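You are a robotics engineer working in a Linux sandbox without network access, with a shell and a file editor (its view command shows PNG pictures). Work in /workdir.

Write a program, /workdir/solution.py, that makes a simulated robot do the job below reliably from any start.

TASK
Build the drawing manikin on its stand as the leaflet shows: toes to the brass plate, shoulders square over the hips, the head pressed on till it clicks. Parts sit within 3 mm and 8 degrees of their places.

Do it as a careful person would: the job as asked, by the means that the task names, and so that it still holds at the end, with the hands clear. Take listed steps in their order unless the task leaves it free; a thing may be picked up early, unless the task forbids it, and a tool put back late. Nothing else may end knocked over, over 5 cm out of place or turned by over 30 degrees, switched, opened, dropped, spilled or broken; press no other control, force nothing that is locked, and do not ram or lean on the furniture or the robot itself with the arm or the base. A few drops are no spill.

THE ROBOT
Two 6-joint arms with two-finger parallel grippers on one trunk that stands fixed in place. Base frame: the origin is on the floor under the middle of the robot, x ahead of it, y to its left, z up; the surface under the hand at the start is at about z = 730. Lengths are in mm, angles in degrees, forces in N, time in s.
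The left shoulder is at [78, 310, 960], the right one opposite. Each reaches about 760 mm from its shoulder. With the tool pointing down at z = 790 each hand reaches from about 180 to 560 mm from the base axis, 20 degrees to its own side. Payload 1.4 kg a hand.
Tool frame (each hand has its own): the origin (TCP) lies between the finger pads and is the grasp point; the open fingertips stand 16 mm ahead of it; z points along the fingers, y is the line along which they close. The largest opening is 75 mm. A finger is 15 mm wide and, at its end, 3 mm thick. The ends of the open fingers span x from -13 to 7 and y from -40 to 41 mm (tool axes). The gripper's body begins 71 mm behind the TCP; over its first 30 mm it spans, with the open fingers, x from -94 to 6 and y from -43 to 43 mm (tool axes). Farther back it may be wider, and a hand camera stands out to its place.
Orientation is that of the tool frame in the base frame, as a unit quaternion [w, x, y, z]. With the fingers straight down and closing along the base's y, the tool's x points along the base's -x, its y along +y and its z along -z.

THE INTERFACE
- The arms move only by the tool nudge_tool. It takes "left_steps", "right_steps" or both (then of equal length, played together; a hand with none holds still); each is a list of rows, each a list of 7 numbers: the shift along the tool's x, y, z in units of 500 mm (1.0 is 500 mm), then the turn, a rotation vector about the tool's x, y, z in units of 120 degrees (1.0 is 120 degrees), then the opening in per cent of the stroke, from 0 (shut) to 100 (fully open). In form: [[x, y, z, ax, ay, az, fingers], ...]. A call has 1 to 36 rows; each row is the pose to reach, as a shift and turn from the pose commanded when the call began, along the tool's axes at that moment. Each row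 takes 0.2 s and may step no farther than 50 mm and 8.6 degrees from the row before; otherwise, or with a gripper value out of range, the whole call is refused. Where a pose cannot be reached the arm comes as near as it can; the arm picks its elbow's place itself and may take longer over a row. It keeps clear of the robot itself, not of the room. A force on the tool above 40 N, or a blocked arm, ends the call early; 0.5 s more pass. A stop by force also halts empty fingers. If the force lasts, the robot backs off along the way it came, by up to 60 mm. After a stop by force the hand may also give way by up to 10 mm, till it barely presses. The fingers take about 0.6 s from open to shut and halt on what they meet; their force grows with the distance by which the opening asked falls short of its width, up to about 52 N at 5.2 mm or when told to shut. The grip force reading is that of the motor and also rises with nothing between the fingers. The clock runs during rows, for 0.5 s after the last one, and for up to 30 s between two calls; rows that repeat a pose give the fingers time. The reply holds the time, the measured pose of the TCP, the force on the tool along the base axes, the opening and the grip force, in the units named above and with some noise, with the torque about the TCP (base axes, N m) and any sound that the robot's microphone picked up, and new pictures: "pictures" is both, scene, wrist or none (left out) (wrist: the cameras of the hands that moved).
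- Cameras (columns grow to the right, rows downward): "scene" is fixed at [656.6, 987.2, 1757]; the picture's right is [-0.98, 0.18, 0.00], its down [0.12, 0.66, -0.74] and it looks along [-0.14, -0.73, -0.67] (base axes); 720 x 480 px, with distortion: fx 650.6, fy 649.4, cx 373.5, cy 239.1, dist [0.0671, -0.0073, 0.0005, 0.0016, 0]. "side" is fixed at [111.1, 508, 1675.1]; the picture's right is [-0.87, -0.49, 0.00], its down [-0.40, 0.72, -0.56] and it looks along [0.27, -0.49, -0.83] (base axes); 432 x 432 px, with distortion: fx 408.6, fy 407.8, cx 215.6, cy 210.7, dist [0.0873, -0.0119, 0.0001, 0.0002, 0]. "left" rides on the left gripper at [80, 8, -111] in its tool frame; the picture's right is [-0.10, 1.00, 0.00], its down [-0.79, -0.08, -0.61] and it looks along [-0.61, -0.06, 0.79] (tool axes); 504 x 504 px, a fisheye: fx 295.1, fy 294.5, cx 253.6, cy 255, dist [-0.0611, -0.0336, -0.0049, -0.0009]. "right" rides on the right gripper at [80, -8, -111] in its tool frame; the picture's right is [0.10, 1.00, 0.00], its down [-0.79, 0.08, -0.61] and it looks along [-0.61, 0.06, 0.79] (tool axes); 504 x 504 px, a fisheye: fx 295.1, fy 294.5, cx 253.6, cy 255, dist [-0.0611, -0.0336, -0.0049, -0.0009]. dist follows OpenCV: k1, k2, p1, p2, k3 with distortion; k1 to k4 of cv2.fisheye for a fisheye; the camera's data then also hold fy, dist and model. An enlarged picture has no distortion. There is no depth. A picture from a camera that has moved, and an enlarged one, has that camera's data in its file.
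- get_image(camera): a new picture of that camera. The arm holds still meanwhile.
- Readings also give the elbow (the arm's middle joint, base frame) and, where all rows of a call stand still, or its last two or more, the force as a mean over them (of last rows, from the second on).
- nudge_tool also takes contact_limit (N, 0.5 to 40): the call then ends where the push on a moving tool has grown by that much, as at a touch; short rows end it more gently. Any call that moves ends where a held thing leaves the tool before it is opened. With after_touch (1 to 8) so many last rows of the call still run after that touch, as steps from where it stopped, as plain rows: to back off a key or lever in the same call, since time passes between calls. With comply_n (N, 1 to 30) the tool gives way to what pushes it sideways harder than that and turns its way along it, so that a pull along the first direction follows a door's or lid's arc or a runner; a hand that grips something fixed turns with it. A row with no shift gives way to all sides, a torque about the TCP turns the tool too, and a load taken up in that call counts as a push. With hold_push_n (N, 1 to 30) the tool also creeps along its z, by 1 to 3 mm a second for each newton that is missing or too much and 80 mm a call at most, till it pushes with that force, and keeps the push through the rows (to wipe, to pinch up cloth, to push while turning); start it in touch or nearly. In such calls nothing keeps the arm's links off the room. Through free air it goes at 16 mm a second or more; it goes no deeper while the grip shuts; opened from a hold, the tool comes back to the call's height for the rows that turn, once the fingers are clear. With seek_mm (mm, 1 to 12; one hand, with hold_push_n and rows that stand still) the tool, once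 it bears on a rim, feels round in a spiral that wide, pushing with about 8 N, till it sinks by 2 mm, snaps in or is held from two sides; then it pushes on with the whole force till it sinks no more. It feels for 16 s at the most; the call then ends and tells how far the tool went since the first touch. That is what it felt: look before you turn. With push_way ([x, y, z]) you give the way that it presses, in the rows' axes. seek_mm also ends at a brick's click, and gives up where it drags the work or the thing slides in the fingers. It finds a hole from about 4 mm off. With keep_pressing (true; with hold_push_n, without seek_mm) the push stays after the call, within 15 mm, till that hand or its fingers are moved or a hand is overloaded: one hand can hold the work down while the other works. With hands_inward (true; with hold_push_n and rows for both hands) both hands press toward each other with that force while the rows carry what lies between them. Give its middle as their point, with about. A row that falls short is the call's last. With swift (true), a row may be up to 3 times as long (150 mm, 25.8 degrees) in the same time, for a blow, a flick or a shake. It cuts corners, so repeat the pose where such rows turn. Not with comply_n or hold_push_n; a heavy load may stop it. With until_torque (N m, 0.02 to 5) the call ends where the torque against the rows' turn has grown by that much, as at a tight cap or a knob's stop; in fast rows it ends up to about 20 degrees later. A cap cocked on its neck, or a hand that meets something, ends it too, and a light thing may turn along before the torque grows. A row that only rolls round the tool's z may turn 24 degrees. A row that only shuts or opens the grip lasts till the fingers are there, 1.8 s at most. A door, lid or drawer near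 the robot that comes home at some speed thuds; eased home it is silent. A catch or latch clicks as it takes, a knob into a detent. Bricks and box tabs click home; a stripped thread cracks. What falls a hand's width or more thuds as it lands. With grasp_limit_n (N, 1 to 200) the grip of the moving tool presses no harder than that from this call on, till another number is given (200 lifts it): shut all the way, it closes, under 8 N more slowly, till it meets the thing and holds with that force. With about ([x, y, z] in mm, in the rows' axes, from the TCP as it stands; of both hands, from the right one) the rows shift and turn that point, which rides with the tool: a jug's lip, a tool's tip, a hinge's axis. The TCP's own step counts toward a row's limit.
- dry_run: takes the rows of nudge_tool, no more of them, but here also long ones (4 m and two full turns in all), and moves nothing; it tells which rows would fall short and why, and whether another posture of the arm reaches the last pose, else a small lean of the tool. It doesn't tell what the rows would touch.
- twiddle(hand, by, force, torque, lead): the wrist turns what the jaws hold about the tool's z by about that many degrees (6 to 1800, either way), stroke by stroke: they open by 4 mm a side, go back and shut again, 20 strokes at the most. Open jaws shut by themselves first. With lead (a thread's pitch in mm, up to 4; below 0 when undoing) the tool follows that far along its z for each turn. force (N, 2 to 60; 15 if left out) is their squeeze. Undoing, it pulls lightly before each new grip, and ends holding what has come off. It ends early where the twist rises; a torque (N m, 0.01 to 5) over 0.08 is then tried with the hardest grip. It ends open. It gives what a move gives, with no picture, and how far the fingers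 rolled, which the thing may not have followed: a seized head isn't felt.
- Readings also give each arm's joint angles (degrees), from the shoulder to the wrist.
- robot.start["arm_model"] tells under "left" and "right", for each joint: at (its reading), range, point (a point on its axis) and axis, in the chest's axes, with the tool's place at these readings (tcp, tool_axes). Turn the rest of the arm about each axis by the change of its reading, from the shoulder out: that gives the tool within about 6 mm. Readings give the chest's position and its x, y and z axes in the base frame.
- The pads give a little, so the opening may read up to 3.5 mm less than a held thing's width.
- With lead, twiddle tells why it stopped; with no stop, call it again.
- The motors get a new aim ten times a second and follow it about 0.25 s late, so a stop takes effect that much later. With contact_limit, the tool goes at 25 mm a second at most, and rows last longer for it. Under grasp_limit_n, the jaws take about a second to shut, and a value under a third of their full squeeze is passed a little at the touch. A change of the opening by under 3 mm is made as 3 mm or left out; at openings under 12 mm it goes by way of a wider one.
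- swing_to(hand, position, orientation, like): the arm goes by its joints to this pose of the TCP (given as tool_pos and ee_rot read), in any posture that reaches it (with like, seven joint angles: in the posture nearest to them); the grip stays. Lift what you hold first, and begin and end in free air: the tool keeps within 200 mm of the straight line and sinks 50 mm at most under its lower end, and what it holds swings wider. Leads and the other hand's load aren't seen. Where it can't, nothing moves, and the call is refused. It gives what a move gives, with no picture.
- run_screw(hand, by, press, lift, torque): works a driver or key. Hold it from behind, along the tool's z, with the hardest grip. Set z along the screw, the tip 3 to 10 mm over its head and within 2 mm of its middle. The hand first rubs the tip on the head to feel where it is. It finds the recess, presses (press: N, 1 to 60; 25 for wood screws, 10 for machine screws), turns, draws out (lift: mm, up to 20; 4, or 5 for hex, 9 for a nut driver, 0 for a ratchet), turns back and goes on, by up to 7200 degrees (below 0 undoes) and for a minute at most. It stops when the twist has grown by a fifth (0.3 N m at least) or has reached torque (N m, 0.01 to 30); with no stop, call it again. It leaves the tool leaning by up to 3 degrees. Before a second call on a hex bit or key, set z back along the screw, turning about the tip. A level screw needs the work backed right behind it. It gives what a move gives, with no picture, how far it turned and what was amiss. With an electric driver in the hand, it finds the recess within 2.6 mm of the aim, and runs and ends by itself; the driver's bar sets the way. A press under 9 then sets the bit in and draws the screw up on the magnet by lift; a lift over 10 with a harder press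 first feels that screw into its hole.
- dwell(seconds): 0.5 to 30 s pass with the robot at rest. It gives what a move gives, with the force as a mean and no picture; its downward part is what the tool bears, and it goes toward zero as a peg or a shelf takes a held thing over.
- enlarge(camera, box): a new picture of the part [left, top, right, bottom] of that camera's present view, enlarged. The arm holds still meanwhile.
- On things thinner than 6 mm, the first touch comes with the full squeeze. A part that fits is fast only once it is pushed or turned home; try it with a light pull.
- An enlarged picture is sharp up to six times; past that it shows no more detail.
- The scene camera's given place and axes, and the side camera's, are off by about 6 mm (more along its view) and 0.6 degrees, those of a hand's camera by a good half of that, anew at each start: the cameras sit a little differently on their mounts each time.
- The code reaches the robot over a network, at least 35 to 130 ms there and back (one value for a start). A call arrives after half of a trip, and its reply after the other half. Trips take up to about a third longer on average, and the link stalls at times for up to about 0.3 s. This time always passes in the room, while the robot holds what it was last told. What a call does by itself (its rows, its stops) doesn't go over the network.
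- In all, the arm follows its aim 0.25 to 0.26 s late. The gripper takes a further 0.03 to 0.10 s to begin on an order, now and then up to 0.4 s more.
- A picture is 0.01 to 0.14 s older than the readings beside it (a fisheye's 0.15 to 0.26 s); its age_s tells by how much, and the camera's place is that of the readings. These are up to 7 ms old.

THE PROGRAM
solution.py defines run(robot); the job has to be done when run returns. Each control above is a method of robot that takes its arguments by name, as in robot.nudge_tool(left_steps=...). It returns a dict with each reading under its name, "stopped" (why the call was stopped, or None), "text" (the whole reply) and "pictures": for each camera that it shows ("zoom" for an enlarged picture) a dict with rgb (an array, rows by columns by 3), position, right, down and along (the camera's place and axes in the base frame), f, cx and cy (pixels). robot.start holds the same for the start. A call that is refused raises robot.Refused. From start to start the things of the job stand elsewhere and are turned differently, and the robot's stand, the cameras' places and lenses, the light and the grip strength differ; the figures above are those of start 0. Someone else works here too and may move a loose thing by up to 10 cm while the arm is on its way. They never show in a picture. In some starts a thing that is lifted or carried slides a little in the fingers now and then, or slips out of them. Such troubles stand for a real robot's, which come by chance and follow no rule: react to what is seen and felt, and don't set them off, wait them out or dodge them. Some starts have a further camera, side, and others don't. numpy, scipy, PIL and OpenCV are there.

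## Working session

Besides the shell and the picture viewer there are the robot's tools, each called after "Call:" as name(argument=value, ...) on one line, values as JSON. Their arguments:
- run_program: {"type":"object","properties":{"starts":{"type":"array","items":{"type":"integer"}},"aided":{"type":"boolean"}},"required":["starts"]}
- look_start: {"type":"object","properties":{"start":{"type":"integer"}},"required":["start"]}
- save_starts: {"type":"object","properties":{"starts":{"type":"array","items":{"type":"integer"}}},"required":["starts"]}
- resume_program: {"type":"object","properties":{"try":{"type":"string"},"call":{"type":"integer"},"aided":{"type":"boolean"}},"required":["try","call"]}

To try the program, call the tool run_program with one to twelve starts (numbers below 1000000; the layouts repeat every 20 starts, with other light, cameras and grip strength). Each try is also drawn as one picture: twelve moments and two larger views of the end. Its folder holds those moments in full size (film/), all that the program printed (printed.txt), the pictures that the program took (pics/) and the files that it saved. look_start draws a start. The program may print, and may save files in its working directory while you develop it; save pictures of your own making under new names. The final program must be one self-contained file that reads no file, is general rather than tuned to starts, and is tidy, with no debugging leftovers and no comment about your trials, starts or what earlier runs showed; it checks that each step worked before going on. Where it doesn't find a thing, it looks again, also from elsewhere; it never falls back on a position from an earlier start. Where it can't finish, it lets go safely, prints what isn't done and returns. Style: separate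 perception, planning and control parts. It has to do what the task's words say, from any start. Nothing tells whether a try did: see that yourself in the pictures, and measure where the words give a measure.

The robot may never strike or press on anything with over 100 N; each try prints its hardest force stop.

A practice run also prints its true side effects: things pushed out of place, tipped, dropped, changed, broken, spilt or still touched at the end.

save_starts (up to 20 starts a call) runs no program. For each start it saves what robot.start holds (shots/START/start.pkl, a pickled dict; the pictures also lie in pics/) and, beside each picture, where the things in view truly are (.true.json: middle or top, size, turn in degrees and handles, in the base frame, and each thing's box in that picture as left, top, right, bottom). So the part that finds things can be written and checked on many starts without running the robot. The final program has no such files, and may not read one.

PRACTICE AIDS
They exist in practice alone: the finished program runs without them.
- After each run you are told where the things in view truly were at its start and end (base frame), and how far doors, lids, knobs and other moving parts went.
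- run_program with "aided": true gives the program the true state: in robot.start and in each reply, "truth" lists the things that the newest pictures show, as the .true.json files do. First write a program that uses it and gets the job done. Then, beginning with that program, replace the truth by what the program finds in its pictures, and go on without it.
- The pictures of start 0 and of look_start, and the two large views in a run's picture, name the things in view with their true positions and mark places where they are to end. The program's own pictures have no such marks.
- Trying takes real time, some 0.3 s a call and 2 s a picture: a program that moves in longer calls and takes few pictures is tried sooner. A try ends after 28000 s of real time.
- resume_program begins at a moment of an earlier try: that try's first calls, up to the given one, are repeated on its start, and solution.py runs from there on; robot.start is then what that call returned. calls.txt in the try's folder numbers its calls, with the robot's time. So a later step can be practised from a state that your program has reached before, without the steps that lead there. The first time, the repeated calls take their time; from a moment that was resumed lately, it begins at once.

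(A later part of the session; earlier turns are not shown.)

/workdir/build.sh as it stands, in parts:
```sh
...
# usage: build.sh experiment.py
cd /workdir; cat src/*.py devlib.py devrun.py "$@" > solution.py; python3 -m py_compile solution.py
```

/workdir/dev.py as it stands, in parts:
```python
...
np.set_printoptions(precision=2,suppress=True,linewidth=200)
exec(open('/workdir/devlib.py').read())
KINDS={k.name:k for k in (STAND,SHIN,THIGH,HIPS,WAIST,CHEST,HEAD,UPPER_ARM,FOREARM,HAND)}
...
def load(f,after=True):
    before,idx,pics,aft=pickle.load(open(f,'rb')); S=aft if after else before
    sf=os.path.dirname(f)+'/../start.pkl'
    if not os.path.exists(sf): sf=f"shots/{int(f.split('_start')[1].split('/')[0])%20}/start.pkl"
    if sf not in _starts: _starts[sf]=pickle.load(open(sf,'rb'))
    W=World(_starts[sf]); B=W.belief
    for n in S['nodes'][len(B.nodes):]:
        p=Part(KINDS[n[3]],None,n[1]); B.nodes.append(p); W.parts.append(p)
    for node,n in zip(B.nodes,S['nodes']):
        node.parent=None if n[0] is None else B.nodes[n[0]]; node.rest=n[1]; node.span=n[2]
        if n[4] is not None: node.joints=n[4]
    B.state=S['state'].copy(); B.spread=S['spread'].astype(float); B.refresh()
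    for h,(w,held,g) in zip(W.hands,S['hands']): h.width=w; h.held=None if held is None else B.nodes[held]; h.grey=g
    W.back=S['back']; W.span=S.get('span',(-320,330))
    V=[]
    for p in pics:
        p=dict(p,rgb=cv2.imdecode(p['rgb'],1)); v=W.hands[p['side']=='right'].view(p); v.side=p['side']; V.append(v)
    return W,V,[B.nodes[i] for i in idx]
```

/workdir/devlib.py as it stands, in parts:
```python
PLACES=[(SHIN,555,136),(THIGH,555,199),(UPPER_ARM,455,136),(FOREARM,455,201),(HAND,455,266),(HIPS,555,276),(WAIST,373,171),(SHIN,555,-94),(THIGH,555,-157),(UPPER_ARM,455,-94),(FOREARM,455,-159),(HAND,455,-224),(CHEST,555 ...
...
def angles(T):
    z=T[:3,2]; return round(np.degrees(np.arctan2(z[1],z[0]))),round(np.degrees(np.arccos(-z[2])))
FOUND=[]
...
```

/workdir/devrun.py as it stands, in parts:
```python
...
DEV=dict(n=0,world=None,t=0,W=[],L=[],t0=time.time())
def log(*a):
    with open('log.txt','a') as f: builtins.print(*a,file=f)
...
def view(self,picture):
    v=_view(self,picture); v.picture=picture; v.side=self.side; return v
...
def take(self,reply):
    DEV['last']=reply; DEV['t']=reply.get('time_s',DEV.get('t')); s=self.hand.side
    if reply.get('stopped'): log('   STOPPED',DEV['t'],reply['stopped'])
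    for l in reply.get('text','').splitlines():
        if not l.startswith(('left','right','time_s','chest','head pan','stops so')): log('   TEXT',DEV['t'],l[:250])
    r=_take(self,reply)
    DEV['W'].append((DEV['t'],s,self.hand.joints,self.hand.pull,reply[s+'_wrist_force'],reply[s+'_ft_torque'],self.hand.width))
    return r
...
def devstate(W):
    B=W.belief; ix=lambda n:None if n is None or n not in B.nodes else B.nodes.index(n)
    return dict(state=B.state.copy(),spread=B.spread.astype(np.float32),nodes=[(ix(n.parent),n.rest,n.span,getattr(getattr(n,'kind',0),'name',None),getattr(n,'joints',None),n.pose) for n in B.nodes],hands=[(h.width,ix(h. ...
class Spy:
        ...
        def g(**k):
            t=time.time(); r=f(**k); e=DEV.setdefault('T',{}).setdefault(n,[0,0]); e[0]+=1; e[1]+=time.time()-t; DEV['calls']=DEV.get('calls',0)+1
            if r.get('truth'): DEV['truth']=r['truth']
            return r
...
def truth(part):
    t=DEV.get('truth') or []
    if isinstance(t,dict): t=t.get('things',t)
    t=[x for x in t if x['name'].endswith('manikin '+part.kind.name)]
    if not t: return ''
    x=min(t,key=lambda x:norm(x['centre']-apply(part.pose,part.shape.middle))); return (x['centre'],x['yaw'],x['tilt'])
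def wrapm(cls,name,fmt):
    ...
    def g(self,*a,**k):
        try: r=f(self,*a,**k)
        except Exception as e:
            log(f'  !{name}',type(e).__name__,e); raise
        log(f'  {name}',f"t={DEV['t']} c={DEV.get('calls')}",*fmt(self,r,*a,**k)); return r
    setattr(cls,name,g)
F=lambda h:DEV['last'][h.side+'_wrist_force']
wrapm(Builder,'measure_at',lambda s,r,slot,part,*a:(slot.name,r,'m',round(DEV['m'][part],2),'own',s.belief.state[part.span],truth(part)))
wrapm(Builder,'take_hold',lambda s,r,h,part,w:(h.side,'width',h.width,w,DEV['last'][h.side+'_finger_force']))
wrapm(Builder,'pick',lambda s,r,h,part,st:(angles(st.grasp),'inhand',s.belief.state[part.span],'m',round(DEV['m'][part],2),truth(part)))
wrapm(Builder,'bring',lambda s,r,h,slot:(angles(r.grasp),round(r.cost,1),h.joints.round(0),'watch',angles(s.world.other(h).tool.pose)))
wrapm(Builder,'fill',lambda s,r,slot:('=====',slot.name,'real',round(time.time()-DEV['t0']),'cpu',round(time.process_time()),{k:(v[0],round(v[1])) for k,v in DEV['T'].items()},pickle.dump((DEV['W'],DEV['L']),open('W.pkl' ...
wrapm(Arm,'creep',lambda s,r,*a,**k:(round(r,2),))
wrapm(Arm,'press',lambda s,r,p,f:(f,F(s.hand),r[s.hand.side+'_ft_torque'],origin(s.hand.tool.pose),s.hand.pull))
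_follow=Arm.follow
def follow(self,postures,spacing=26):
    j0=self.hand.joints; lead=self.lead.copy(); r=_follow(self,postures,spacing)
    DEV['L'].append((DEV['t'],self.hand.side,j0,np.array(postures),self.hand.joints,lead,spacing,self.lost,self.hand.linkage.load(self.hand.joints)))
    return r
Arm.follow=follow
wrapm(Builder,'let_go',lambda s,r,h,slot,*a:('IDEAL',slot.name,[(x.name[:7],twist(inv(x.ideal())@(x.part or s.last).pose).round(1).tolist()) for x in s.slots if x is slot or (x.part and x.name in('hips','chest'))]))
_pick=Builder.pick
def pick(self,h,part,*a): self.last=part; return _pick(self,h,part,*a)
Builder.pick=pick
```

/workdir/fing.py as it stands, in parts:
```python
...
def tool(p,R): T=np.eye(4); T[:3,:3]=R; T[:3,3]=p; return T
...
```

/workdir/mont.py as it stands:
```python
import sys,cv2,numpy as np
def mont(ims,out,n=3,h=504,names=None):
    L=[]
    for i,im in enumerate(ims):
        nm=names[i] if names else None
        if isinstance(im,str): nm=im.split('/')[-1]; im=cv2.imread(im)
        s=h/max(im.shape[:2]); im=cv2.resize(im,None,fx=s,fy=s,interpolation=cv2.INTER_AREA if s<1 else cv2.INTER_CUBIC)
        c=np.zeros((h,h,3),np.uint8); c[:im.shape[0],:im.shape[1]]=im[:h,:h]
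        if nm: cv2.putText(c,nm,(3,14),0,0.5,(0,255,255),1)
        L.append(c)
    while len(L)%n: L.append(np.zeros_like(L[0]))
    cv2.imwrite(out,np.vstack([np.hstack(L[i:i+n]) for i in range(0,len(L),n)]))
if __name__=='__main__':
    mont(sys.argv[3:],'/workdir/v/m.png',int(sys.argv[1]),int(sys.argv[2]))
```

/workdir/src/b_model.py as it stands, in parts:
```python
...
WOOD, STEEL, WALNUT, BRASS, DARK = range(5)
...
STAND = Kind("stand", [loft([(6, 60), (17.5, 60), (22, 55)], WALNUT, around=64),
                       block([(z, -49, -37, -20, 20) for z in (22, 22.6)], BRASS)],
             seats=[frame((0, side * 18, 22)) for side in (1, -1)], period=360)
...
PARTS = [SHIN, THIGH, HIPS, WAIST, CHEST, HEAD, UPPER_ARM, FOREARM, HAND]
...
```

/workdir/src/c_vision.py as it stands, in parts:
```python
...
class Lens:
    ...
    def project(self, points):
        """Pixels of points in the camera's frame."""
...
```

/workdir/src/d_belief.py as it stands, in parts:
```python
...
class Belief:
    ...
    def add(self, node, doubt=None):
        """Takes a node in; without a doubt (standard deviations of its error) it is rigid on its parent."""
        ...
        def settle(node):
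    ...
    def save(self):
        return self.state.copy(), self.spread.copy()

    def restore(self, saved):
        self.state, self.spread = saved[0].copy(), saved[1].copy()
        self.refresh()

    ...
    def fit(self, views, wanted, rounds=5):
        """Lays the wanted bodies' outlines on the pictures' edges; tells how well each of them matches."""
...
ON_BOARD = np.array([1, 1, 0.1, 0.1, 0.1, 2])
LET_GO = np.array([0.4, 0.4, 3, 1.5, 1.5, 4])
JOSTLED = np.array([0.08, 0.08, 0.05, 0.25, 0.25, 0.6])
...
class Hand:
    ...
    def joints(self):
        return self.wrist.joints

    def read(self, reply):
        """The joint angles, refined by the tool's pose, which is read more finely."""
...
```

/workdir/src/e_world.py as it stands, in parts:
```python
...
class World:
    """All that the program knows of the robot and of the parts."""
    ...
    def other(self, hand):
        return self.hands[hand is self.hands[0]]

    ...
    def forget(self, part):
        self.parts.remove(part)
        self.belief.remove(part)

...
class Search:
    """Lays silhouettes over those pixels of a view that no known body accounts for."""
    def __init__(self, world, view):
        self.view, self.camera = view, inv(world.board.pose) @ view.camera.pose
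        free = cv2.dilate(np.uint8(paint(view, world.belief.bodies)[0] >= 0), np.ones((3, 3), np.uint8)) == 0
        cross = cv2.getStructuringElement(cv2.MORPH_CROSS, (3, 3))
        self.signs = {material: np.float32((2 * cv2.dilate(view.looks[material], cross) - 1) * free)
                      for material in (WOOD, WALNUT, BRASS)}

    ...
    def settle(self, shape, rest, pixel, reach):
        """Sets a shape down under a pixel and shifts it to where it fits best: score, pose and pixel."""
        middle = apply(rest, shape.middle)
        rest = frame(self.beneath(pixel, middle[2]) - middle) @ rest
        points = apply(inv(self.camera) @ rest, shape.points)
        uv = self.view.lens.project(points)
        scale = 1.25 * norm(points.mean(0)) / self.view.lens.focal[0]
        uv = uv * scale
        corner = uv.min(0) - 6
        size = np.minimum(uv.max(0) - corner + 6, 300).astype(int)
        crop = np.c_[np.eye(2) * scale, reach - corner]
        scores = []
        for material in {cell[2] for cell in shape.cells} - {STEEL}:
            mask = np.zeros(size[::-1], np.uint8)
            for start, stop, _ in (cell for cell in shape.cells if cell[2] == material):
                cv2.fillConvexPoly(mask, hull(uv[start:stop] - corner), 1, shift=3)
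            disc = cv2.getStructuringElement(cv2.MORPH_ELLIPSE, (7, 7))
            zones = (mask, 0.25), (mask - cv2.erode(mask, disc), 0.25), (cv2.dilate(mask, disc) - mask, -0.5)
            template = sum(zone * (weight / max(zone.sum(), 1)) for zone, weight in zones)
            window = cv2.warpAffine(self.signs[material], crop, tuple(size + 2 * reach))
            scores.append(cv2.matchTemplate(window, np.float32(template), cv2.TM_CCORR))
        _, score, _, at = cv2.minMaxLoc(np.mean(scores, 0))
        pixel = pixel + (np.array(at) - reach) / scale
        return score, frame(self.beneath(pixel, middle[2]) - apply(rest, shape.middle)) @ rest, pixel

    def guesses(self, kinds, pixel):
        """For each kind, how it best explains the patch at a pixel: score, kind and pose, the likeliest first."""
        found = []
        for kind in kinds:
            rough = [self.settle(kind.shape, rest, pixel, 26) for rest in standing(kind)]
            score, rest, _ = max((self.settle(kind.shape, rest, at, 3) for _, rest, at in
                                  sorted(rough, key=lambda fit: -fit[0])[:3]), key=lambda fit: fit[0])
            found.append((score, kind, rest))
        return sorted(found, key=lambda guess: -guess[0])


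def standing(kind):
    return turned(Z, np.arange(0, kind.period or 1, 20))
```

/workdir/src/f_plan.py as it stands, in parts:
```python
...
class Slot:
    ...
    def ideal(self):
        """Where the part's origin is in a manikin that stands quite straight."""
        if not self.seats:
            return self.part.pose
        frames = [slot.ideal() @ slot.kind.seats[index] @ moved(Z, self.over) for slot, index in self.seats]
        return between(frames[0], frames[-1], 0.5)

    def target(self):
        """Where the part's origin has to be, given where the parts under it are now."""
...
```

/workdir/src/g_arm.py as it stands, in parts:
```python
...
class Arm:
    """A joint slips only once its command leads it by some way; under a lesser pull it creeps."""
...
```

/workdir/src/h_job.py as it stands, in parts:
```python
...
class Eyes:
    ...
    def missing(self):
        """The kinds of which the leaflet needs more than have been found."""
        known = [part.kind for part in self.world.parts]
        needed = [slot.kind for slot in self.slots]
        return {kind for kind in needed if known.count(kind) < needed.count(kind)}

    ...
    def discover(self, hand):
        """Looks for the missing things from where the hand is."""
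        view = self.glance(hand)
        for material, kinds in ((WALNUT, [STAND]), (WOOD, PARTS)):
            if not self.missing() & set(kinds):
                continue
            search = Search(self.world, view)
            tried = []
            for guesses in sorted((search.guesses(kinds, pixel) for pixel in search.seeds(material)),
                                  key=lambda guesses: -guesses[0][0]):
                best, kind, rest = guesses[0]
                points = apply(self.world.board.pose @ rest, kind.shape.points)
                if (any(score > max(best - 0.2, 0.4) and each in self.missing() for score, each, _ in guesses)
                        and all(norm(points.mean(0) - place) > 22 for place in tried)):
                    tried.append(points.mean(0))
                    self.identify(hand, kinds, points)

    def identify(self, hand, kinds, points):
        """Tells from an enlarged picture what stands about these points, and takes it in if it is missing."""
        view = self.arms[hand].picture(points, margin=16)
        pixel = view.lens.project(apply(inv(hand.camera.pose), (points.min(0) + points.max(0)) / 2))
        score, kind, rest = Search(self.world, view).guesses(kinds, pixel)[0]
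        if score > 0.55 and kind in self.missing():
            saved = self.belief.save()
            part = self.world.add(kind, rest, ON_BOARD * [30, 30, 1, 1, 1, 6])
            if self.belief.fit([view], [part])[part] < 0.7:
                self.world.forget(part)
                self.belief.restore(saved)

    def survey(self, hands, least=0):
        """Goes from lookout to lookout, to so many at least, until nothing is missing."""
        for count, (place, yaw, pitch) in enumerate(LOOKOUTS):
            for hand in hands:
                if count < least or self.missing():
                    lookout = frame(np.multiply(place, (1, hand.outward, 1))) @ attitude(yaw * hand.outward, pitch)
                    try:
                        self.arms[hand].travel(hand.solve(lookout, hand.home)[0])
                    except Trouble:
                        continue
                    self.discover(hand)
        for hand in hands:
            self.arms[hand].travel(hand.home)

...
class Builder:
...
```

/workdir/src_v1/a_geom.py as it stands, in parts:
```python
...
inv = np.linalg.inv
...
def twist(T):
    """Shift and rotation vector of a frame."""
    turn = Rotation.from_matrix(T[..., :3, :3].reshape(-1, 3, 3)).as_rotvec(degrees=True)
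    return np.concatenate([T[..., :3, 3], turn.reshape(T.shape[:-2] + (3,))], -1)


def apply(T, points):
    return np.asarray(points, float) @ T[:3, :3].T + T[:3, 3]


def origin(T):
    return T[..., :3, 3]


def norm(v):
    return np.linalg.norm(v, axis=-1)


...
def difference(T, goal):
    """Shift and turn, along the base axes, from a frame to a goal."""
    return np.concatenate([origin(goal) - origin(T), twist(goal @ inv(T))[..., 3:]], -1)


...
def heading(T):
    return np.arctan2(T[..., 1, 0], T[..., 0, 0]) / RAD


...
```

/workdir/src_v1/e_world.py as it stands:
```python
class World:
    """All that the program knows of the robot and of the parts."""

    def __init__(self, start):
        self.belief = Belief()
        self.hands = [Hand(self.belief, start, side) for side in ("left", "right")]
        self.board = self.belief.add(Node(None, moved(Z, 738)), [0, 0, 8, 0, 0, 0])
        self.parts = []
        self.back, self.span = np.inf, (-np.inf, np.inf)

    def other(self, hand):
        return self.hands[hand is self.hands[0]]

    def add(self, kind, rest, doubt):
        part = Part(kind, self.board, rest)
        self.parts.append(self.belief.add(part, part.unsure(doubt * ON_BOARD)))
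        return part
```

```bash
cd /workdir && python3 - <<'E'
def sub(f,a,b):
    s=open(f).read(); assert s.count(a)==1,(f,a,s.count(a)); open(f,'w').write(s.replace(a,b))
f='src/e_world.py'
sub(f,'np.float32((2 * cv2.dilate(view.looks[material], cross) - 1) * free)','np.float32((view.looks[material] + cv2.dilate(view.looks[material], cross) - 1) * free)')
sub(f,'''        scores = []
        for material in {cell[2] for cell in shape.cells} - {STEEL}:
''','''        scores, weights = [], []
        for material in {cell[2] for cell in shape.cells} - {STEEL}:
''')
sub(f,'''        _, score, _, at = cv2.minMaxLoc(np.mean(scores, 0))
''','''            weights.append(np.sqrt(mask.sum() + 1))
        _, score, _, at = cv2.minMaxLoc(np.average(scores, 0, weights))
''')
f='src/h_job.py'
sub(f,'''        score, kind, rest = Search(self.world, view).guesses(kinds, pixel)[0]
        if score > 0.55 and kind in self.missing():
''','''        (score, kind, rest), *rivals = Search(self.world, view).guesses(kinds, pixel)
        if score > 0.55 and all(score > rival[0] + 0.05 for rival in rivals) and kind in self.missing():
''')
s=open('devrun.py').read()
i=s.index("F=lambda h:")
s=s[:i]+'''F=lambda h:DEV['last'][h.side+'_wrist_force']
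def savew(): pickle.dump((DEV['W'],DEV['L']),open('W.pkl','wb'))
wrapm(Eyes,'measure_at',lambda s,r,slot,part,*a:(slot.name,r,'gap',round(r[2]-slot.pin,1),'m',round(DEV['m'][part],2),'lean',(origin(slot.target())-origin(slot.ideal())).round(1),'own',s.belief.state[part.span].round(1),truth(part)))
wrapm(Builder,'take_hold',lambda s,r,h,part,w:(h.side,'width',h.width,w,DEV['last'][h.side+'_finger_force']))
wrapm(Builder,'pick',lambda s,r,h,part,st:(angles(st.grasp),'off',origin(inv(st.grasp)@inv(part.pose)@h.tool.pose),'inhand',s.belief.state[part.span],'m',round(DEV['m'][part],2),truth(part)))
wrapm(Builder,'bring',lambda s,r,h,slot:(angles(r.grasp),round(r.cost,1),h.joints.round(0),'watch',angles(s.world.other(h).tool.pose)))
wrapm(Builder,'fill',lambda s,r,slot:('=====',slot.name,'real',round(time.time()-DEV['t0']),'cpu',round(time.process_time()),savew()))
for n in ('fetch','mount','recover','engage','lower'): wrapm(Builder,n,lambda *a,**k:())
wrapm(Eyes,'survey',lambda s,r,*a,**k:([k.name for k in s.missing()],'board',origin(s.world.board.pose)[2].round(1),[(p.kind.name,*origin(p.pose).round().astype(int)[:2].tolist(),round(heading(p.pose))) for p in s.world.parts if p.parent is s.world.board]))
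wrapm(Eyes,'identify',lambda s,r,h,kinds,pts:(pts.mean(0).round(),' '.join(f'{k.name}:{x:.2f}' for x,k,_ in DEV['g'][:3]),len(s.world.parts)))
_guesses=Search.guesses
def guesses(self,*a,**k): DEV['g']=_guesses(self,*a,**k); return DEV['g']
Search.guesses=guesses
wrapm(Arm,'creep',lambda s,r,p,g,*a,**k:(g-apply(s.hand.tool.pose,p),))
wrapm(Arm,'press',lambda s,r,t,p,f:(f,F(s.hand),r[s.hand.side+'_ft_torque'],apply(s.hand.tool.pose,p),s.hand.pull))
_follow=Arm.follow
def follow(self,postures,spacing=26):
    j0=self.hand.joints; lead=self.lead.copy(); r=_follow(self,postures,spacing)
    DEV['L'].append((DEV['t'],self.hand.side,j0,np.array(postures),self.hand.joints,lead,spacing,False,self.hand.linkage.load(self.hand.joints)))
    return r
Arm.follow=follow
wrapm(Builder,'let_go',lambda s,r,h,slot,*a:('IDEAL',slot.name,[(x.name[:7],twist(inv(x.ideal())@(x.part or s.part).pose).round(1).tolist()) for x in s.slots if x is slot or (x.part and x.name in('hips','chest'))]))
_regain=Arm.regain
def regain(self,reply):
    log('   STOPPED',reply['time_s'],reply['stopped'],reply[self.hand.side+'_gripper_width'],[l for l in reply['text'].splitlines() if 'heard' in l]); return _regain(self,reply)
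Arm.regain=regain
_run=run
def run(robot):
    try: _run(Spy(robot))
    except Exception: print(traceback.format_exc()[-600:]); log(traceback.format_exc())
    savew()
'''
s=s.replace("l.startswith(('left','right','time_s','chest','head pan','stops so'))","l.strip().startswith(('left','right','time_s','chest','head pan','stops so'))")
s=s.replace("back=W.back,span=W.span)","back=W.back,span=W.span,pegs=W.pegs)")
open('devrun.py','w').write(s)
sub('dev.py',"W.back=S['back'];","W.pegs=S.get('pegs',W.pegs); W.back=S['back'];")
E
cat > x8.py <<'E'
Builder.fill=lambda self,slot:None
E
./build.sh x8.py; export OMP_NUM_THREADS=1; python3 t13.py runs/015_start3/d/00[58].pkl | head -12
```

```text
runs/015_start3/d/005.pkl 7 seeds 0.5
    stand      [ 9. -8.] yaw 0 stand:0.37 
runs/015_start3/d/005.pkl 20 seeds 2.0
    upper arm  [ 7. -1.] yaw 0 upper arm:0.69 hand:0.51 forearm:0.50 
    hand       [6. 3.] yaw 0 hand:0.68 forearm:0.52 upper arm:0.43 
    waist      [4. 0.] yaw 0 waist:0.68 head:0.60 hand:0.44 
    thigh      [13.  2.] yaw 0 thigh:0.67 shin:0.42 head:0.39 
    forearm    [4. 1.] yaw 60 hand:0.66 forearm:0.64 upper arm:0.37   <<<<
    hips       [8. 4.] yaw 0 hips:0.65 head:0.33 chest:0.32 
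    shin       [10. -0.] yaw 0 shin:0.65 upper arm:0.50 forearm:0.46 
    upper arm  [  9. -10.] yaw 0 upper arm:0.64 hand:0.50 forearm:0.46 
runs/015_start3/d/008.pkl 5 seeds 0.3
```

Call:
run_program(starts=[0,7,8,9,10,11])

```text
start 0: the program ran to its end; ended at 39 s after 37 calls; force stops 0; side effects: none; picture: runs/019_start0/film.png
truly, at the start (base frame, mm): manikin shin middle [544.0, 136.0, 792.0], turned -90.0 degrees; manikin thigh middle [555.0, 199.0, 788.0], turned -90.0 degrees; manikin upper arm middle [455.0, 136.0, 776.0], turned -90.0 degrees; manikin forearm middle [455.0, 201.0, 770.0], turned -90.0 degrees; manikin hand middle [455.0, 266.0, 764.0], turned -90.0 degrees; manikin shin middle [544.0, -94.0, 792.0], turned -90.0 degrees; manikin thigh middle [555.0, -157.0, 788.0], turned -90.0 degrees; manikin upper arm middle [455.0, -94.0, 776.0], turned -90.0 degrees; manikin forearm middle [455.0, -159.0, 770.0], turned -90.0 degrees; manikin hand middle [455.0, -224.0, 764.0], turned -90.0 degrees; manikin hips middle [555.0, 276.0, 777.0], turned -90.0 degrees; manikin waist middle [373.0, 171.0, 751.0], turned -90.0 degrees; manikin chest middle [555.0, -264.0, 785.0], turned -90.0 degrees; manikin head middle [373.0, -129.0, 764.0], turned 180.0 degrees; rinsing cup middle [375.0, 441.0, 763.0], turned -90.0 degrees; clamp knob middle [365.0, 536.0, 750.0], turned 180.0 degrees
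truly, at the end (base frame, mm): manikin shin middle [544.0, 136.0, 792.0], turned -90.0 degrees; manikin thigh middle [555.0, 199.0, 788.0], turned -90.0 degrees; manikin upper arm middle [455.0, 136.0, 776.0], turned -90.0 degrees; manikin forearm middle [455.0, 201.0, 770.0], turned -90.0 degrees; manikin hand middle [455.0, 266.0, 764.0], turned -90.0 degrees; manikin shin middle [544.0, -94.0, 792.0], turned -90.0 degrees; manikin thigh middle [555.0, -157.0, 788.0], turned -90.0 degrees; manikin upper arm middle [455.0, -94.0, 776.0], turned -90.0 degrees; manikin forearm middle [455.0, -159.0, 770.0], turned -90.0 degrees; manikin hand middle [455.0, -224.0, 764.0], turned -90.0 degrees; manikin hips middle [555.0, 276.0, 777.0], turned -90.0 degrees; manikin waist middle [373.0, 171.0, 751.0], turned -90.0 degrees; manikin chest middle [555.0, -264.0, 785.0], turned -90.0 degrees; manikin head middle [373.0, -129.0, 764.0], turned 180.0 degrees; rinsing cup middle [375.0, 441.0, 763.0], turned -90.0 degrees; canvas clamp middle [487.0, 481.0, 753.0], turned -90.0 degrees

start 7: the program ran to its end; ended at 56 s after 51 calls; force stops 0; side effects: none; picture: runs/019_start7/film.png
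truly, at the start (base frame, mm): manikin shin middle [544.0, 136.0, 792.0], turned -90.0 degrees; manikin thigh middle [555.0, 199.0, 788.0], turned -90.0 degrees; manikin upper arm middle [455.0, 136.0, 776.0], turned -90.0 degrees; manikin forearm middle [455.0, 201.0, 770.0], turned -90.0 degrees; manikin hand middle [455.0, 266.0, 764.0], turned -90.0 degrees; manikin shin middle [544.0, -94.0, 792.0], turned -90.0 degrees; manikin thigh middle [555.0, -157.0, 788.0], turned -90.0 degrees; manikin upper arm middle [455.0, -94.0, 776.0], turned -90.0 degrees; manikin forearm middle [455.0, -159.0, 770.0], turned -90.0 degrees; manikin hand middle [455.0, -224.0, 764.0], turned -90.0 degrees; manikin hips middle [555.0, 276.0, 777.0], turned -90.0 degrees; manikin waist middle [373.0, 171.0, 751.0], turned -90.0 degrees; manikin chest middle [555.0, -264.0, 785.0], turned -90.0 degrees; manikin head middle [373.0, -129.0, 764.0], turned 180.0 degrees; rinsing cup middle [375.0, 441.0, 763.0], turned -90.0 degrees; clamp knob middle [365.0, 536.0, 750.0], turned 180.0 degrees
truly, at the end (base frame, mm): manikin shin middle [544.0, 136.0, 792.0], turned -90.0 degrees; manikin thigh middle [555.0, 199.0, 788.0], turned -90.0 degrees; manikin upper arm middle [455.0, 136.0, 776.0], turned -90.0 degrees; manikin forearm middle [455.0, 201.0, 770.0], turned -90.0 degrees; manikin hand middle [455.0, 266.0, 764.0], turned -90.0 degrees; manikin shin middle [544.0, -94.0, 792.0], turned -90.0 degrees; manikin thigh middle [555.0, -157.0, 788.0], turned -90.0 degrees; manikin upper arm middle [455.0, -94.0, 776.0], turned -90.0 degrees; manikin forearm middle [455.0, -159.0, 770.0], turned -90.0 degrees; manikin hand middle [455.0, -224.0, 764.0], turned -90.0 degrees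; manikin hips middle [555.0, 276.0, 777.0], turned -90.0 degrees; manikin waist middle [373.0, 171.0, 751.0], turned -90.0 degrees; manikin chest middle [555.0, -264.0, 785.0], turned -90.0 degrees; manikin head middle [373.0, -129.0, 764.0], turned 180.0 degrees; rinsing cup middle [375.0, 441.0, 763.0], turned -90.0 degrees; canvas clamp middle [487.0, 481.0, 753.0], turned -90.0 degrees

start 8: the program ran to its end; ended at 40 s after 37 calls; force stops 0; side effects: none; picture: runs/019_start8/film.png
truly, at the start (base frame, mm): manikin shin middle [544.0, 136.0, 792.0], turned -90.0 degrees; manikin thigh middle [555.0, 199.0, 788.0], turned -90.0 degrees; manikin upper arm middle [455.0, 136.0, 776.0], turned -90.0 degrees; manikin forearm middle [455.0, 201.0, 770.0], turned -90.0 degrees; manikin hand middle [455.0, 266.0, 764.0], turned -90.0 degrees; manikin shin middle [544.0, -94.0, 792.0], turned -90.0 degrees; manikin thigh middle [555.0, -157.0, 788.0], turned -90.0 degrees; manikin upper arm middle [455.0, -94.0, 776.0], turned -90.0 degrees; manikin forearm middle [455.0, -159.0, 770.0], turned -90.0 degrees; manikin hand middle [455.0, -224.0, 764.0], turned -90.0 degrees; manikin hips middle [555.0, 276.0, 777.0], turned -90.0 degrees; manikin waist middle [373.0, 171.0, 751.0], turned -90.0 degrees; manikin chest middle [555.0, -264.0, 785.0], turned -90.0 degrees; manikin head middle [373.0, -129.0, 764.0], turned 180.0 degrees; rinsing cup middle [375.0, 441.0, 763.0], turned -90.0 degrees; clamp knob middle [365.0, 536.0, 750.0], turned 180.0 degrees
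truly, at the end (base frame, mm): manikin shin middle [544.0, 136.0, 792.0], turned -90.0 degrees; manikin thigh middle [555.0, 199.0, 788.0], turned -90.0 degrees; manikin upper arm middle [455.0, 136.0, 776.0], turned -90.0 degrees; manikin forearm middle [455.0, 201.0, 770.0], turned -90.0 degrees; manikin hand middle [455.0, 266.0, 764.0], turned -90.0 degrees; manikin shin middle [544.0, -94.0, 792.0], turned -90.0 degrees; manikin thigh middle [555.0, -157.0, 788.0], turned -90.0 degrees; manikin upper arm middle [455.0, -94.0, 776.0], turned -90.0 degrees; manikin forearm middle [455.0, -159.0, 770.0], turned -90.0 degrees; manikin hand middle [455.0, -224.0, 764.0], turned -90.0 degrees; manikin hips middle [555.0, 276.0, 777.0], turned -90.0 degrees; manikin waist middle [373.0, 171.0, 751.0], turned -90.0 degrees; manikin chest middle [555.0, -264.0, 785.0], turned -90.0 degrees; manikin head middle [373.0, -129.0, 764.0], turned 180.0 degrees; rinsing cup middle [375.0, 441.0, 763.0], turned -90.0 degrees; canvas clamp middle [487.0, 481.0, 753.0], turned -90.0 degrees

start 9: the program ran to its end; ended at 42 s after 41 calls; force stops 0; side effects: none; picture: runs/019_start9/film.png
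truly, at the start (base frame, mm): manikin shin middle [544.0, 136.0, 792.0], turned -90.0 degrees; manikin thigh middle [555.0, 199.0, 788.0], turned -90.0 degrees; manikin upper arm middle [455.0, 136.0, 776.0], turned -90.0 degrees; manikin forearm middle [455.0, 201.0, 770.0], turned -90.0 degrees; manikin hand middle [455.0, 266.0, 764.0], turned -90.0 degrees; manikin shin middle [544.0, -94.0, 792.0], turned -90.0 degrees; manikin thigh middle [555.0, -157.0, 788.0], turned -90.0 degrees; manikin upper arm middle [455.0, -94.0, 776.0], turned -90.0 degrees; manikin forearm middle [455.0, -159.0, 770.0], turned -90.0 degrees; manikin hand middle [455.0, -224.0, 764.0], turned -90.0 degrees; manikin hips middle [555.0, 276.0, 777.0], turned -90.0 degrees; manikin waist middle [373.0, 171.0, 751.0], turned -90.0 degrees; manikin chest middle [555.0, -264.0, 785.0], turned -90.0 degrees; manikin head middle [373.0, -129.0, 764.0], turned 180.0 degrees; rinsing cup middle [375.0, 441.0, 763.0], turned -90.0 degrees; clamp knob middle [365.0, 536.0, 750.0], turned 180.0 degrees
truly, at the end (base frame, mm): manikin shin middle [544.0, 136.0, 792.0], turned -90.0 degrees; manikin thigh middle [555.0, 199.0, 788.0], turned -90.0 degrees; manikin upper arm middle [455.0, 136.0, 776.0], turned -90.0 degrees; manikin forearm middle [455.0, 201.0, 770.0], turned -90.0 degrees; manikin hand middle [455.0, 266.0, 764.0], turned -90.0 degrees; manikin shin middle [544.0, -94.0, 792.0], turned -90.0 degrees; manikin thigh middle [555.0, -157.0, 788.0], turned -90.0 degrees; manikin upper arm middle [455.0, -94.0, 776.0], turned -90.0 degrees; manikin forearm middle [455.0, -159.0, 770.0], turned -90.0 degrees; manikin hand middle [455.0, -224.0, 764.0], turned -90.0 degrees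; manikin hips middle [555.0, 276.0, 777.0], turned -90.0 degrees; manikin waist middle [373.0, 171.0, 751.0], turned -90.0 degrees; manikin chest middle [555.0, -264.0, 785.0], turned -90.0 degrees; manikin head middle [373.0, -129.0, 764.0], turned 180.0 degrees; rinsing cup middle [375.0, 441.0, 763.0], turned -90.0 degrees; canvas clamp middle [487.0, 481.0, 753.0], turned -90.0 degrees

start 10: the program ran to its end; ended at 60 s after 46 calls; force stops 0; side effects: none; picture: runs/019_start10/film.png
truly, at the start (base frame, mm): manikin shin middle [544.0, 136.0, 792.0], turned -90.0 degrees; manikin thigh middle [555.0, 199.0, 788.0], turned -90.0 degrees; manikin upper arm middle [455.0, 136.0, 776.0], turned -90.0 degrees; manikin forearm middle [455.0, 201.0, 770.0], turned -90.0 degrees; manikin hand middle [455.0, 266.0, 764.0], turned -90.0 degrees; manikin shin middle [544.0, -94.0, 792.0], turned -90.0 degrees; manikin thigh middle [555.0, -157.0, 788.0], turned -90.0 degrees; manikin upper arm middle [455.0, -94.0, 776.0], turned -90.0 degrees; manikin forearm middle [455.0, -159.0, 770.0], turned -90.0 degrees; manikin hand middle [455.0, -224.0, 764.0], turned -90.0 degrees; manikin hips middle [555.0, 276.0, 777.0], turned -90.0 degrees; manikin waist middle [373.0, 171.0, 751.0], turned -90.0 degrees; manikin chest middle [555.0, -264.0, 785.0], turned -90.0 degrees; manikin head middle [373.0, -129.0, 764.0], turned 180.0 degrees; rinsing cup middle [375.0, 441.0, 763.0], turned -90.0 degrees; clamp knob middle [365.0, 536.0, 750.0], turned 180.0 degrees
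truly, at the end (base frame, mm): manikin shin middle [544.0, 136.0, 792.0], turned -90.0 degrees; manikin thigh middle [555.0, 199.0, 788.0], turned -90.0 degrees; manikin upper arm middle [455.0, 136.0, 776.0], turned -90.0 degrees; manikin forearm middle [455.0, 201.0, 770.0], turned -90.0 degrees; manikin hand middle [455.0, 266.0, 764.0], turned -90.0 degrees; manikin shin middle [544.0, -94.0, 792.0], turned -90.0 degrees; manikin thigh middle [555.0, -157.0, 788.0], turned -90.0 degrees; manikin upper arm middle [455.0, -94.0, 776.0], turned -90.0 degrees; manikin forearm middle [455.0, -159.0, 770.0], turned -90.0 degrees; manikin hand middle [455.0, -224.0, 764.0], turned -90.0 degrees; manikin hips middle [555.0, 276.0, 777.0], turned -90.0 degrees; manikin waist middle [373.0, 171.0, 751.0], turned -90.0 degrees; manikin chest middle [555.0, -264.0, 785.0], turned -90.0 degrees; manikin head middle [373.0, -129.0, 764.0], turned 180.0 degrees; rinsing cup middle [375.0, 441.0, 763.0], turned -90.0 degrees; canvas clamp middle [487.0, 481.0, 753.0], turned -90.0 degrees

start 11: the program ran to its end; ended at 40 s after 41 calls; force stops 0; side effects: none; picture: runs/019_start11/film.png
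truly, at the start (base frame, mm): manikin shin middle [544.0, 136.0, 792.0], turned -90.0 degrees; manikin thigh middle [555.0, 199.0, 788.0], turned -90.0 degrees; manikin upper arm middle [455.0, 136.0, 776.0], turned -90.0 degrees; manikin forearm middle [455.0, 201.0, 770.0], turned -90.0 degrees; manikin hand middle [455.0, 266.0, 764.0], turned -90.0 degrees; manikin shin middle [544.0, -94.0, 792.0], turned -90.0 degrees; manikin thigh middle [555.0, -157.0, 788.0], turned -90.0 degrees; manikin upper arm middle [455.0, -94.0, 776.0], turned -90.0 degrees; manikin forearm middle [455.0, -159.0, 770.0], turned -90.0 degrees; manikin hand middle [455.0, -224.0, 764.0], turned -90.0 degrees; manikin hips middle [555.0, 276.0, 777.0], turned -90.0 degrees; manikin waist middle [373.0, 171.0, 751.0], turned -90.0 degrees; manikin chest middle [555.0, -264.0, 785.0], turned -90.0 degrees; manikin head middle [373.0, -129.0, 764.0], turned 180.0 degrees; rinsing cup middle [375.0, 441.0, 763.0], turned -90.0 degrees; clamp knob middle [365.0, 536.0, 750.0], turned 180.0 degrees
truly, at the end (base frame, mm): manikin shin middle [544.0, 136.0, 792.0], turned -90.0 degrees; manikin thigh middle [555.0, 199.0, 788.0], turned -90.0 degrees; manikin upper arm middle [455.0, 136.0, 776.0], turned -90.0 degrees; manikin forearm middle [455.0, 201.0, 770.0], turned -90.0 degrees; manikin hand middle [455.0, 266.0, 764.0], turned -90.0 degrees; manikin shin middle [544.0, -94.0, 792.0], turned -90.0 degrees; manikin thigh middle [555.0, -157.0, 788.0], turned -90.0 degrees; manikin upper arm middle [455.0, -94.0, 776.0], turned -90.0 degrees; manikin forearm middle [455.0, -159.0, 770.0], turned -90.0 degrees; manikin hand middle [455.0, -224.0, 764.0], turned -90.0 degrees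; manikin hips middle [555.0, 276.0, 777.0], turned -90.0 degrees; manikin waist middle [373.0, 171.0, 751.0], turned -90.0 degrees; manikin chest middle [555.0, -264.0, 785.0], turned -90.0 degrees; manikin head middle [373.0, -129.0, 764.0], turned 180.0 degrees; rinsing cup middle [375.0, 441.0, 763.0], turned -90.0 degrees; canvas clamp middle [487.0, 481.0, 753.0], turned -90.0 degrees
```

```bash
cd /workdir && for s in 0 7 8 9 10 11; do echo "== $s"; cat runs/019_start$s/printed.txt | tail -3; grep survey runs/019_start$s/log.txt | sed "s/[(',]//g" | cut -c1-420; done; for s in 7 10; do echo == $s; grep -A0 -E 'identify' runs/019_start$s/log.txt | cut -c12-120; done
```

```text
== 0
  survey t=38.7 c=37 [] board 742.6 [hand 448 272 2) forearm 450 206 0) thigh 550 206 0) shin 551 143 1) stand 518 28 1) head 374 -125 0) hand 458 -218 1) shin 556 -86 1) thigh 557 -149 0) chest 559 -256 1) upper arm 456 -88 0) upper arm 451 142 0) waist 368 175 0) forearm 458 -153 0) hips 548 284 1)]
== 7
  survey t=56.5 c=51 [] board 741.4 [waist 377 180 0) hand 457 276 1) hips 556 288 1) upper arm 460 146 0) thigh 558 211 0) shin 560 148 1) stand 526 33 1) head 382 -120 0) hand 466 -214 1) shin 564 -82 1) thigh 565 -145 0) chest 567 -252 1) upper arm 464 -84 0) forearm 466 -148 0) forearm 459 212 0)]
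== 8
  survey t=39.8 c=37 [] board 741.2 [stand 526 19 0) waist 379 169 0) shin 561 134 0) hand 460 264 1) hips 560 275 0) upper arm 462 134 0) thigh 562 197 0) upper arm 461 -96 0) shin 561 -95 0) head 381 -130 0) hand 463 -225 0) chest 563 -264 0) thigh 563 -158 0) forearm 462 199 0) forearm 463 -159 0)]
== 9
  survey t=42.4 c=41 [] board 741.6 [upper arm 457 143 0) forearm 456 208 0) thigh 556 209 0) shin 559 143 174) stand 524 30 1) head 380 -123 0) shin 562 -84 1) hand 464 -217 1) chest 565 -254 1) thigh 563 -147 0) upper arm 462 -87 0) waist 374 177 0) hips 553 287 1) hand 454 274 1) forearm 464 -150 0)]
== 10
  survey t=59.5 c=46 [forearm] board 742.2 [stand 524 15 -1) waist 380 167 0) hips 562 270 -1) shin 561 130 -1) hand 462 261 0) thigh 562 193 0) upper arm 461 131 0) upper arm 458 -99 0) head 376 -133 0) shin 559 -100 -1) hand 457 -229 -1) chest 556 -270 -1) thigh 558 -163 0) forearm 458 -164 0)]
== 11
  survey t=40.3 c=41 [] board 742.8 [forearm 451 208 0) shin 555 142 174) stand 518 29 1) head 373 -123 0) shin 555 -86 1) hand 456 -217 1) thigh 556 -149 0) chest 557 -255 1) upper arm 452 143 0) upper arm 455 -87 0) waist 370 178 0) hips 550 286 1) thigh 552 209 0) hand 450 274 1) forearm 456 -151 0)]
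== 7
t=3.7 c=3 [529.   8. 758.] stand:0.47 0

t=3.7 c=4 [372. 161. 747.] waist:0.89 head:0.55 hand:0.44 1

t=3.7 c=5 [446. 258. 759.] hand:0.75 forearm:0.50 upper arm:0.46 2
t=3.7 c=6 [450. 194. 758.] forearm:0.72 hand:0.70 upper arm:0.43 2

t=3.7 c=7 [542. 271. 764.] hips:0.73 forearm:0.40 hand:0.38 3

t=3.7 c=8 [456. 129. 783.] upper arm:0.78 forearm:0.53 hand:0.41 4
t=3.7 c=9 [ 475. -116.  783.] shin:0.30 hips:0.26 chest:0.20 4

t=3.7 c=10 [551. 197. 802.] thigh:0.79 shin:0.45 hips:0.42 5

t=3.7 c=11 [550. 132. 786.] shin:0.81 forearm:0.51 thigh:0.47 6
t=3.7 c=12 [531. 134. 759.] hand:0.28 upper arm:0.27 shin:0.27 6

t=10.8 c=15 [523.  32. 763.] stand:0.77 7

t=10.8 c=16 [ 383. -122.  768.] head:0.77 waist:0.49 hand:0.42 8

t=10.8 c=17 [ 468. -213.  762.] hand:0.80 forearm:0.49 upper arm:0.46 9

t=10.8 c=18 [558. -81. 790.] shin:0.83 thigh:0.47 forearm:0.46 10

t=10.8 c=19 [ 568. -143.  805.] thigh:0.83 waist:0.47 shin:0.43 11

t=10.8 c=20 [ 569. -249.  795.] chest:0.73 hips:0.34 head:0.28 12

t=10.8 c=21 [466. -83. 787.] upper arm:0.78 hand:0.49 forearm:0.44 13
t=10.8 c=22 [ 466. -149.  762.] forearm:0.74 hand:0.73 upper arm:0.42 13
t=10.8 c=23 [482. -77. 773.] upper arm:0.45 forearm:0.20 hand:0.19 13

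t=17.6 c=26 [457. 211. 761.] forearm:0.72 hand:0.71 upper arm:0.43 13

t=20.8 c=29 [ 466. -149.  761.] forearm:0.76 hand:0.73 upper arm:0.42 13

t=25.6 c=32 [460. 213. 760.] forearm:0.77 hand:0.73 upper arm:0.45 13

t=30.4 c=35 [ 466. -149.  761.] forearm:0.78 hand:0.74 upper arm:0.44 13

t=33.7 c=38 [457. 211. 761.] forearm:0.75 hand:0.71 upper arm:0.42 13

t=37.3 c=41 [ 466. -150.  761.] forearm:0.72 hand:0.67 upper arm:0.40 14

t=41.5 c=44 [458. 212. 762.] forearm:0.72 hand:0.69 upper arm:0.41 14

t=49.4 c=49 [458. 212. 761.] forearm:0.79 hand:0.73 upper arm:0.44 15
== 10
t=3.7 c=3 [522.  40. 758.] stand:0.70 1

t=3.7 c=4 [379. 172. 752.] waist:0.87 head:0.51 hand:0.43 2

t=3.7 c=5 [555. 285. 767.] hips:0.83 forearm:0.40 chest:0.34 3

t=3.7 c=6 [555. 145. 790.] shin:0.81 upper arm:0.52 forearm:0.51 4
t=3.7 c=7 [459. 206. 761.] forearm:0.75 hand:0.74 upper arm:0.43 4

t=3.7 c=8 [456. 271. 761.] hand:0.81 forearm:0.49 upper arm:0.45 5

t=3.7 c=9 [561. 209. 804.] thigh:0.78 waist:0.47 shin:0.45 6

t=3.7 c=10 [463. 141. 786.] upper arm:0.77 hand:0.56 forearm:0.46 7

t=3.7 c=11 [472. -89. 786.] upper arm:0.76 hand:0.46 forearm:0.42 8

t=11.6 c=14 [ 381. -127.  767.] head:0.77 waist:0.49 hand:0.45 9

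t=11.6 c=15 [558. -88. 789.] shin:0.86 thigh:0.48 forearm:0.45 10

t=11.6 c=16 [ 466. -220.  761.] hand:0.83 forearm:0.49 upper arm:0.46 11

t=11.6 c=17 [ 569. -257.  794.] chest:0.82 hips:0.35 upper arm:0.27 12

t=11.6 c=18 [ 566. -150.  804.] thigh:0.82 waist:0.48 shin:0.44 13

t=11.6 c=19 [ 463. -155.  761.] forearm:0.75 hand:0.70 upper arm:0.43 14

t=17.3 c=22 [459. 201. 761.] hand:0.72 forearm:0.71 upper arm:0.43 14

t=25.0 c=27 [464. 199. 760.] forearm:0.77 hand:0.75 upper arm:0.44 14

t=33.2 c=32 [462. 198. 763.] forearm:0.73 hand:0.71 upper arm:0.42 14

t=41.2 c=37 [462. 198. 761.] forearm:0.73 hand:0.71 upper arm:0.42 14

t=49.5 c=42 [462. 197. 761.] forearm:0.75 hand:0.72 upper arm:0.44 14
```

```bash
cd /workdir && python3 - <<'E'
def sub(f,a,b):
    s=open(f).read(); assert s.count(a)==1,(f,a,s.count(a)); open(f,'w').write(s.replace(a,b))
f='src/e_world.py'
s=open(f).read()
i=s.index('    def guesses'); j=s.index('def standing')
s=s[:i]+'''    def guesses(self, kinds, pixel):
        """Ways to explain the patch at a pixel, two at most for a kind: score, kind and pose, the likeliest first."""
        found = []
        for kind in kinds:
            rough = sorted((self.settle(kind.shape, rest, pixel, 26) for rest in standing(kind)), key=lambda fit: -fit[0])
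            unlike = [fit for fit in rough if norm(difference(fit[1], rough[0][1])[3:]) > 75]
            for _, rest, at in rough[:1] + unlike[:1]:
                score, rest, _ = self.settle(kind.shape, rest, at, 3)
                found.append((score, kind, rest))
        return sorted(found, key=lambda guess: -guess[0])


def recognise(world, view, kinds, pixel):
    """The kind and the pose of what an enlarged picture shows at a pixel, if one guess clearly fits best."""
    guesses = Search(world, view).guesses(kinds, pixel)
    saved, trials = world.belief.save(), []
    for score, kind, rest in guesses[:4]:
        if score > max(guesses[0][0] - 0.15, 0.45):
            part = world.add(kind, rest, FOUND)
            matched = world.belief.fit([view], [part])[part]
            trials.append((matched + score, kind, rest, apply(inv(view.camera.pose) @ part.pose, kind.shape.skin)))
            world.forget(part)
            world.belief.restore(saved)
    if not trials:
        return None
    best, kind, rest, skin = max(trials, key=lambda trial: trial[0])
    rivals = [merit for merit, other, _, points in trials
              if other is not kind or cKDTree(skin).query(points)[0].max() > 6]
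    return (kind, rest) if best > max(rivals + [1.25]) + 0.1 else None


'''+s[j:]
open(f,'w').write(s)
sub('src/d_belief.py','LET_GO =','FOUND = np.array([30, 30, 0.1, 0.1, 0.1, 12])\nLET_GO =')
f='src/h_job.py'
s=open(f).read()
i=s.index('        (score, kind, rest), *rivals'); j=s.index('    def survey')
s=s[:i]+'''        found = recognise(self.world, view, kinds, pixel)
        if found and found[0] in self.missing():
            self.belief.fit([view], [self.world.add(*found, FOUND)])

'''+s[j:]
s=s.replace("score > max(best - 0.2, 0.4) and","score > max(best - 0.2, 0.33) and")
open(f,'w').write(s)
s=open('devlib.py').read().replace('FOUND','FOUNDC'); open('devlib.py','w').write(s)
E
cat > t15.py <<'E'
exec(open('dev.py').read())
_f=Belief.fit; LOG=[]
def ff(self,v,w,*a): r=_f(self,v,w,*a); LOG.append((w[0].kind.name,round(heading(w[0].pose)),round(r[w[0]],2))); return r
Belief.fit=ff
_g=Search.guesses
def gg(s,*a): global G; G=_g(s,*a); return G
Search.guesses=gg
for f in sorted(glob.glob(sys.argv[1])):
    W,V,w=load(f,False); v=V[0]
    if v.lens.fisheye is not None: continue
    p=w[0]; px=v.lens.project(apply(inv(v.camera.pose)@p.pose,p.shape.middle)); W.forget(p); LOG.clear()
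    k,x,y=min(PLACES,key=lambda q:norm(origin(p.pose)[:2]-q[1:]))
    if len(sys.argv)>2 and k.name not in sys.argv[2].split(','): continue
    r=recognise(W,v,[STAND] if p.kind is STAND else PARTS,px)
    print(f[9:-4],k.name,'->',r and r[0].name,'|',' '.join(f'{n}@{y}:{g[0]:.2f}+{m}' for (n,y,m),g in zip(LOG,G)))
E
export OMP_NUM_THREADS=1; python3 t15.py 'runs/019_start[0189]*/d/*.pkl' shin,hand,forearm,stand | cut -c1-150
```

```text
start0/d/004 hand -> hand | hand@-2:0.81+1.0 hand@176:0.71+0.08
start0/d/005 forearm -> forearm | forearm@0:0.76+0.9 hand@61:0.75+0.56 hand@124:0.66+0.69
start0/d/007 shin -> shin | shin@-4:0.81+0.99 shin@169:0.71+0.95
start0/d/009 stand -> stand | stand@0:0.73+0.9 stand@161:0.67+0.7
start0/d/011 hand -> hand | hand@0:0.84+0.96 hand@180:0.77+0.95
start0/d/012 shin -> shin | shin@0:0.85+0.98 shin@-166:0.72+0.91
start0/d/020 forearm -> forearm | forearm@0:0.78+0.9 hand@41:0.69+0.56 hand@106:0.67+0.59
start10/d/004 stand -> stand | stand@2:0.70+0.94 stand@-150:0.56+0.72
start10/d/007 shin -> shin | shin@3:0.81+0.97 shin@176:0.73+0.88
start10/d/008 hand -> hand | hand@4:0.81+0.99
start10/d/015 shin -> shin | shin@2:0.86+0.98 shin@-164:0.74+0.89
start10/d/016 hand -> hand | hand@1:0.83+0.98 hand@-179:0.78+1.0
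start10/d/019 forearm -> forearm | forearm@0:0.74+0.86 hand@64:0.70+0.61 hand@130:0.68+0.63
start11/d/004 forearm -> forearm | forearm@0:0.79+1.0 hand@140:0.68+0.0
start11/d/005 shin -> None | shin@-4:0.72+0.97 shin@168:0.68+0.96
start11/d/007 stand -> stand | stand@1:0.72+0.85 stand@-179:0.61+0.57
start11/d/009 shin -> shin | shin@1:0.81+0.94 shin@-165:0.71+0.87
start11/d/010 hand -> hand | hand@1:0.80+0.95 hand@-180:0.76+0.95
start11/d/019 hand -> hand | hand@0:0.79+1.0 hand@-180:0.68+1.0
start11/d/025 forearm -> forearm | forearm@0:0.72+0.93 hand@88:0.66+0.51 hand@154:0.66+0.5
start8/d/004 stand -> stand | stand@-3:0.70+0.9 stand@105:0.61+0.69
start8/d/006 shin -> shin | shin@-4:0.80+0.98 shin@170:0.70+0.91
start8/d/007 hand -> hand | hand@-3:0.80+1.0 hand@177:0.74+1.0
start8/d/012 shin -> None | shin@-4:0.82+0.94 shin@138:0.74+0.93
start8/d/016 hand -> hand | hand@-2:0.83+0.98 hand@178:0.77+0.95
start8/d/022 forearm -> forearm | forearm@0:0.79+0.97 hand@75:0.73+0.47 hand@9:0.69+0.54
start8/d/024 forearm -> forearm | forearm@0:0.77+0.94 hand@-4:0.72+0.51 hand@111:0.70+0.5
start9/d/005 forearm -> forearm | hand@62:0.77+0.59 forearm@0:0.73+0.87 hand@127:0.68+0.67
start9/d/007 shin -> shin | shin@-2:0.78+0.97 shin@170:0.70+0.93
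start9/d/009 stand -> stand | stand@1:0.76+0.85 stand@161:0.68+0.62
start9/d/011 shin -> shin | shin@2:0.84+0.95 shin@-166:0.72+0.9
start9/d/012 hand -> hand | hand@1:0.80+1.0 hand@-179:0.75+1.0
start9/d/019 hand -> hand | hand@2:0.79+1.0 hand@-178:0.66+1.0
start9/d/025 forearm -> forearm | forearm@0:0.72+0.92 hand@89:0.64+0.5 hand@154:0.64+0.5
```

```bash
cd /workdir && ls runs/019_start7/pics | head -14; cat > t16.py <<'E'
exec(open('dev.py').read())
import PIL.Image
out=[]
for s in (7,0,8,9,10,11):
    st=pickle.load(open(f'shots/{s}/start.pkl','rb')); W=World(st); h=W.hands[0]
    f=sorted(glob.glob(f'runs/019_start{s}/pics/*_left.png'))[1]
    rgb=np.array(PIL.Image.open(f).convert('RGB')); v=h.view(dict(st['pictures']['left'],rgb=rgb))
    L=np.uint8(np.dstack([v.looks[BRASS],v.looks[WOOD],v.looks[WALNUT]])*255)
    out.append(np.vstack([rgb[60:260,60:320,::-1],L[60:260,60:320]]))
cv2.imwrite('v/a.jpg',np.hstack(out))
E
python3 t16.py
```

```text
000_left.json
000_left.png
000_right.json
000_right.png
000_scene.json
000_scene.png
000_side.json
000_side.png
002_left.json
002_left.png
003_zoom.json
003_zoom.png
004_zoom.json
004_zoom.png
```

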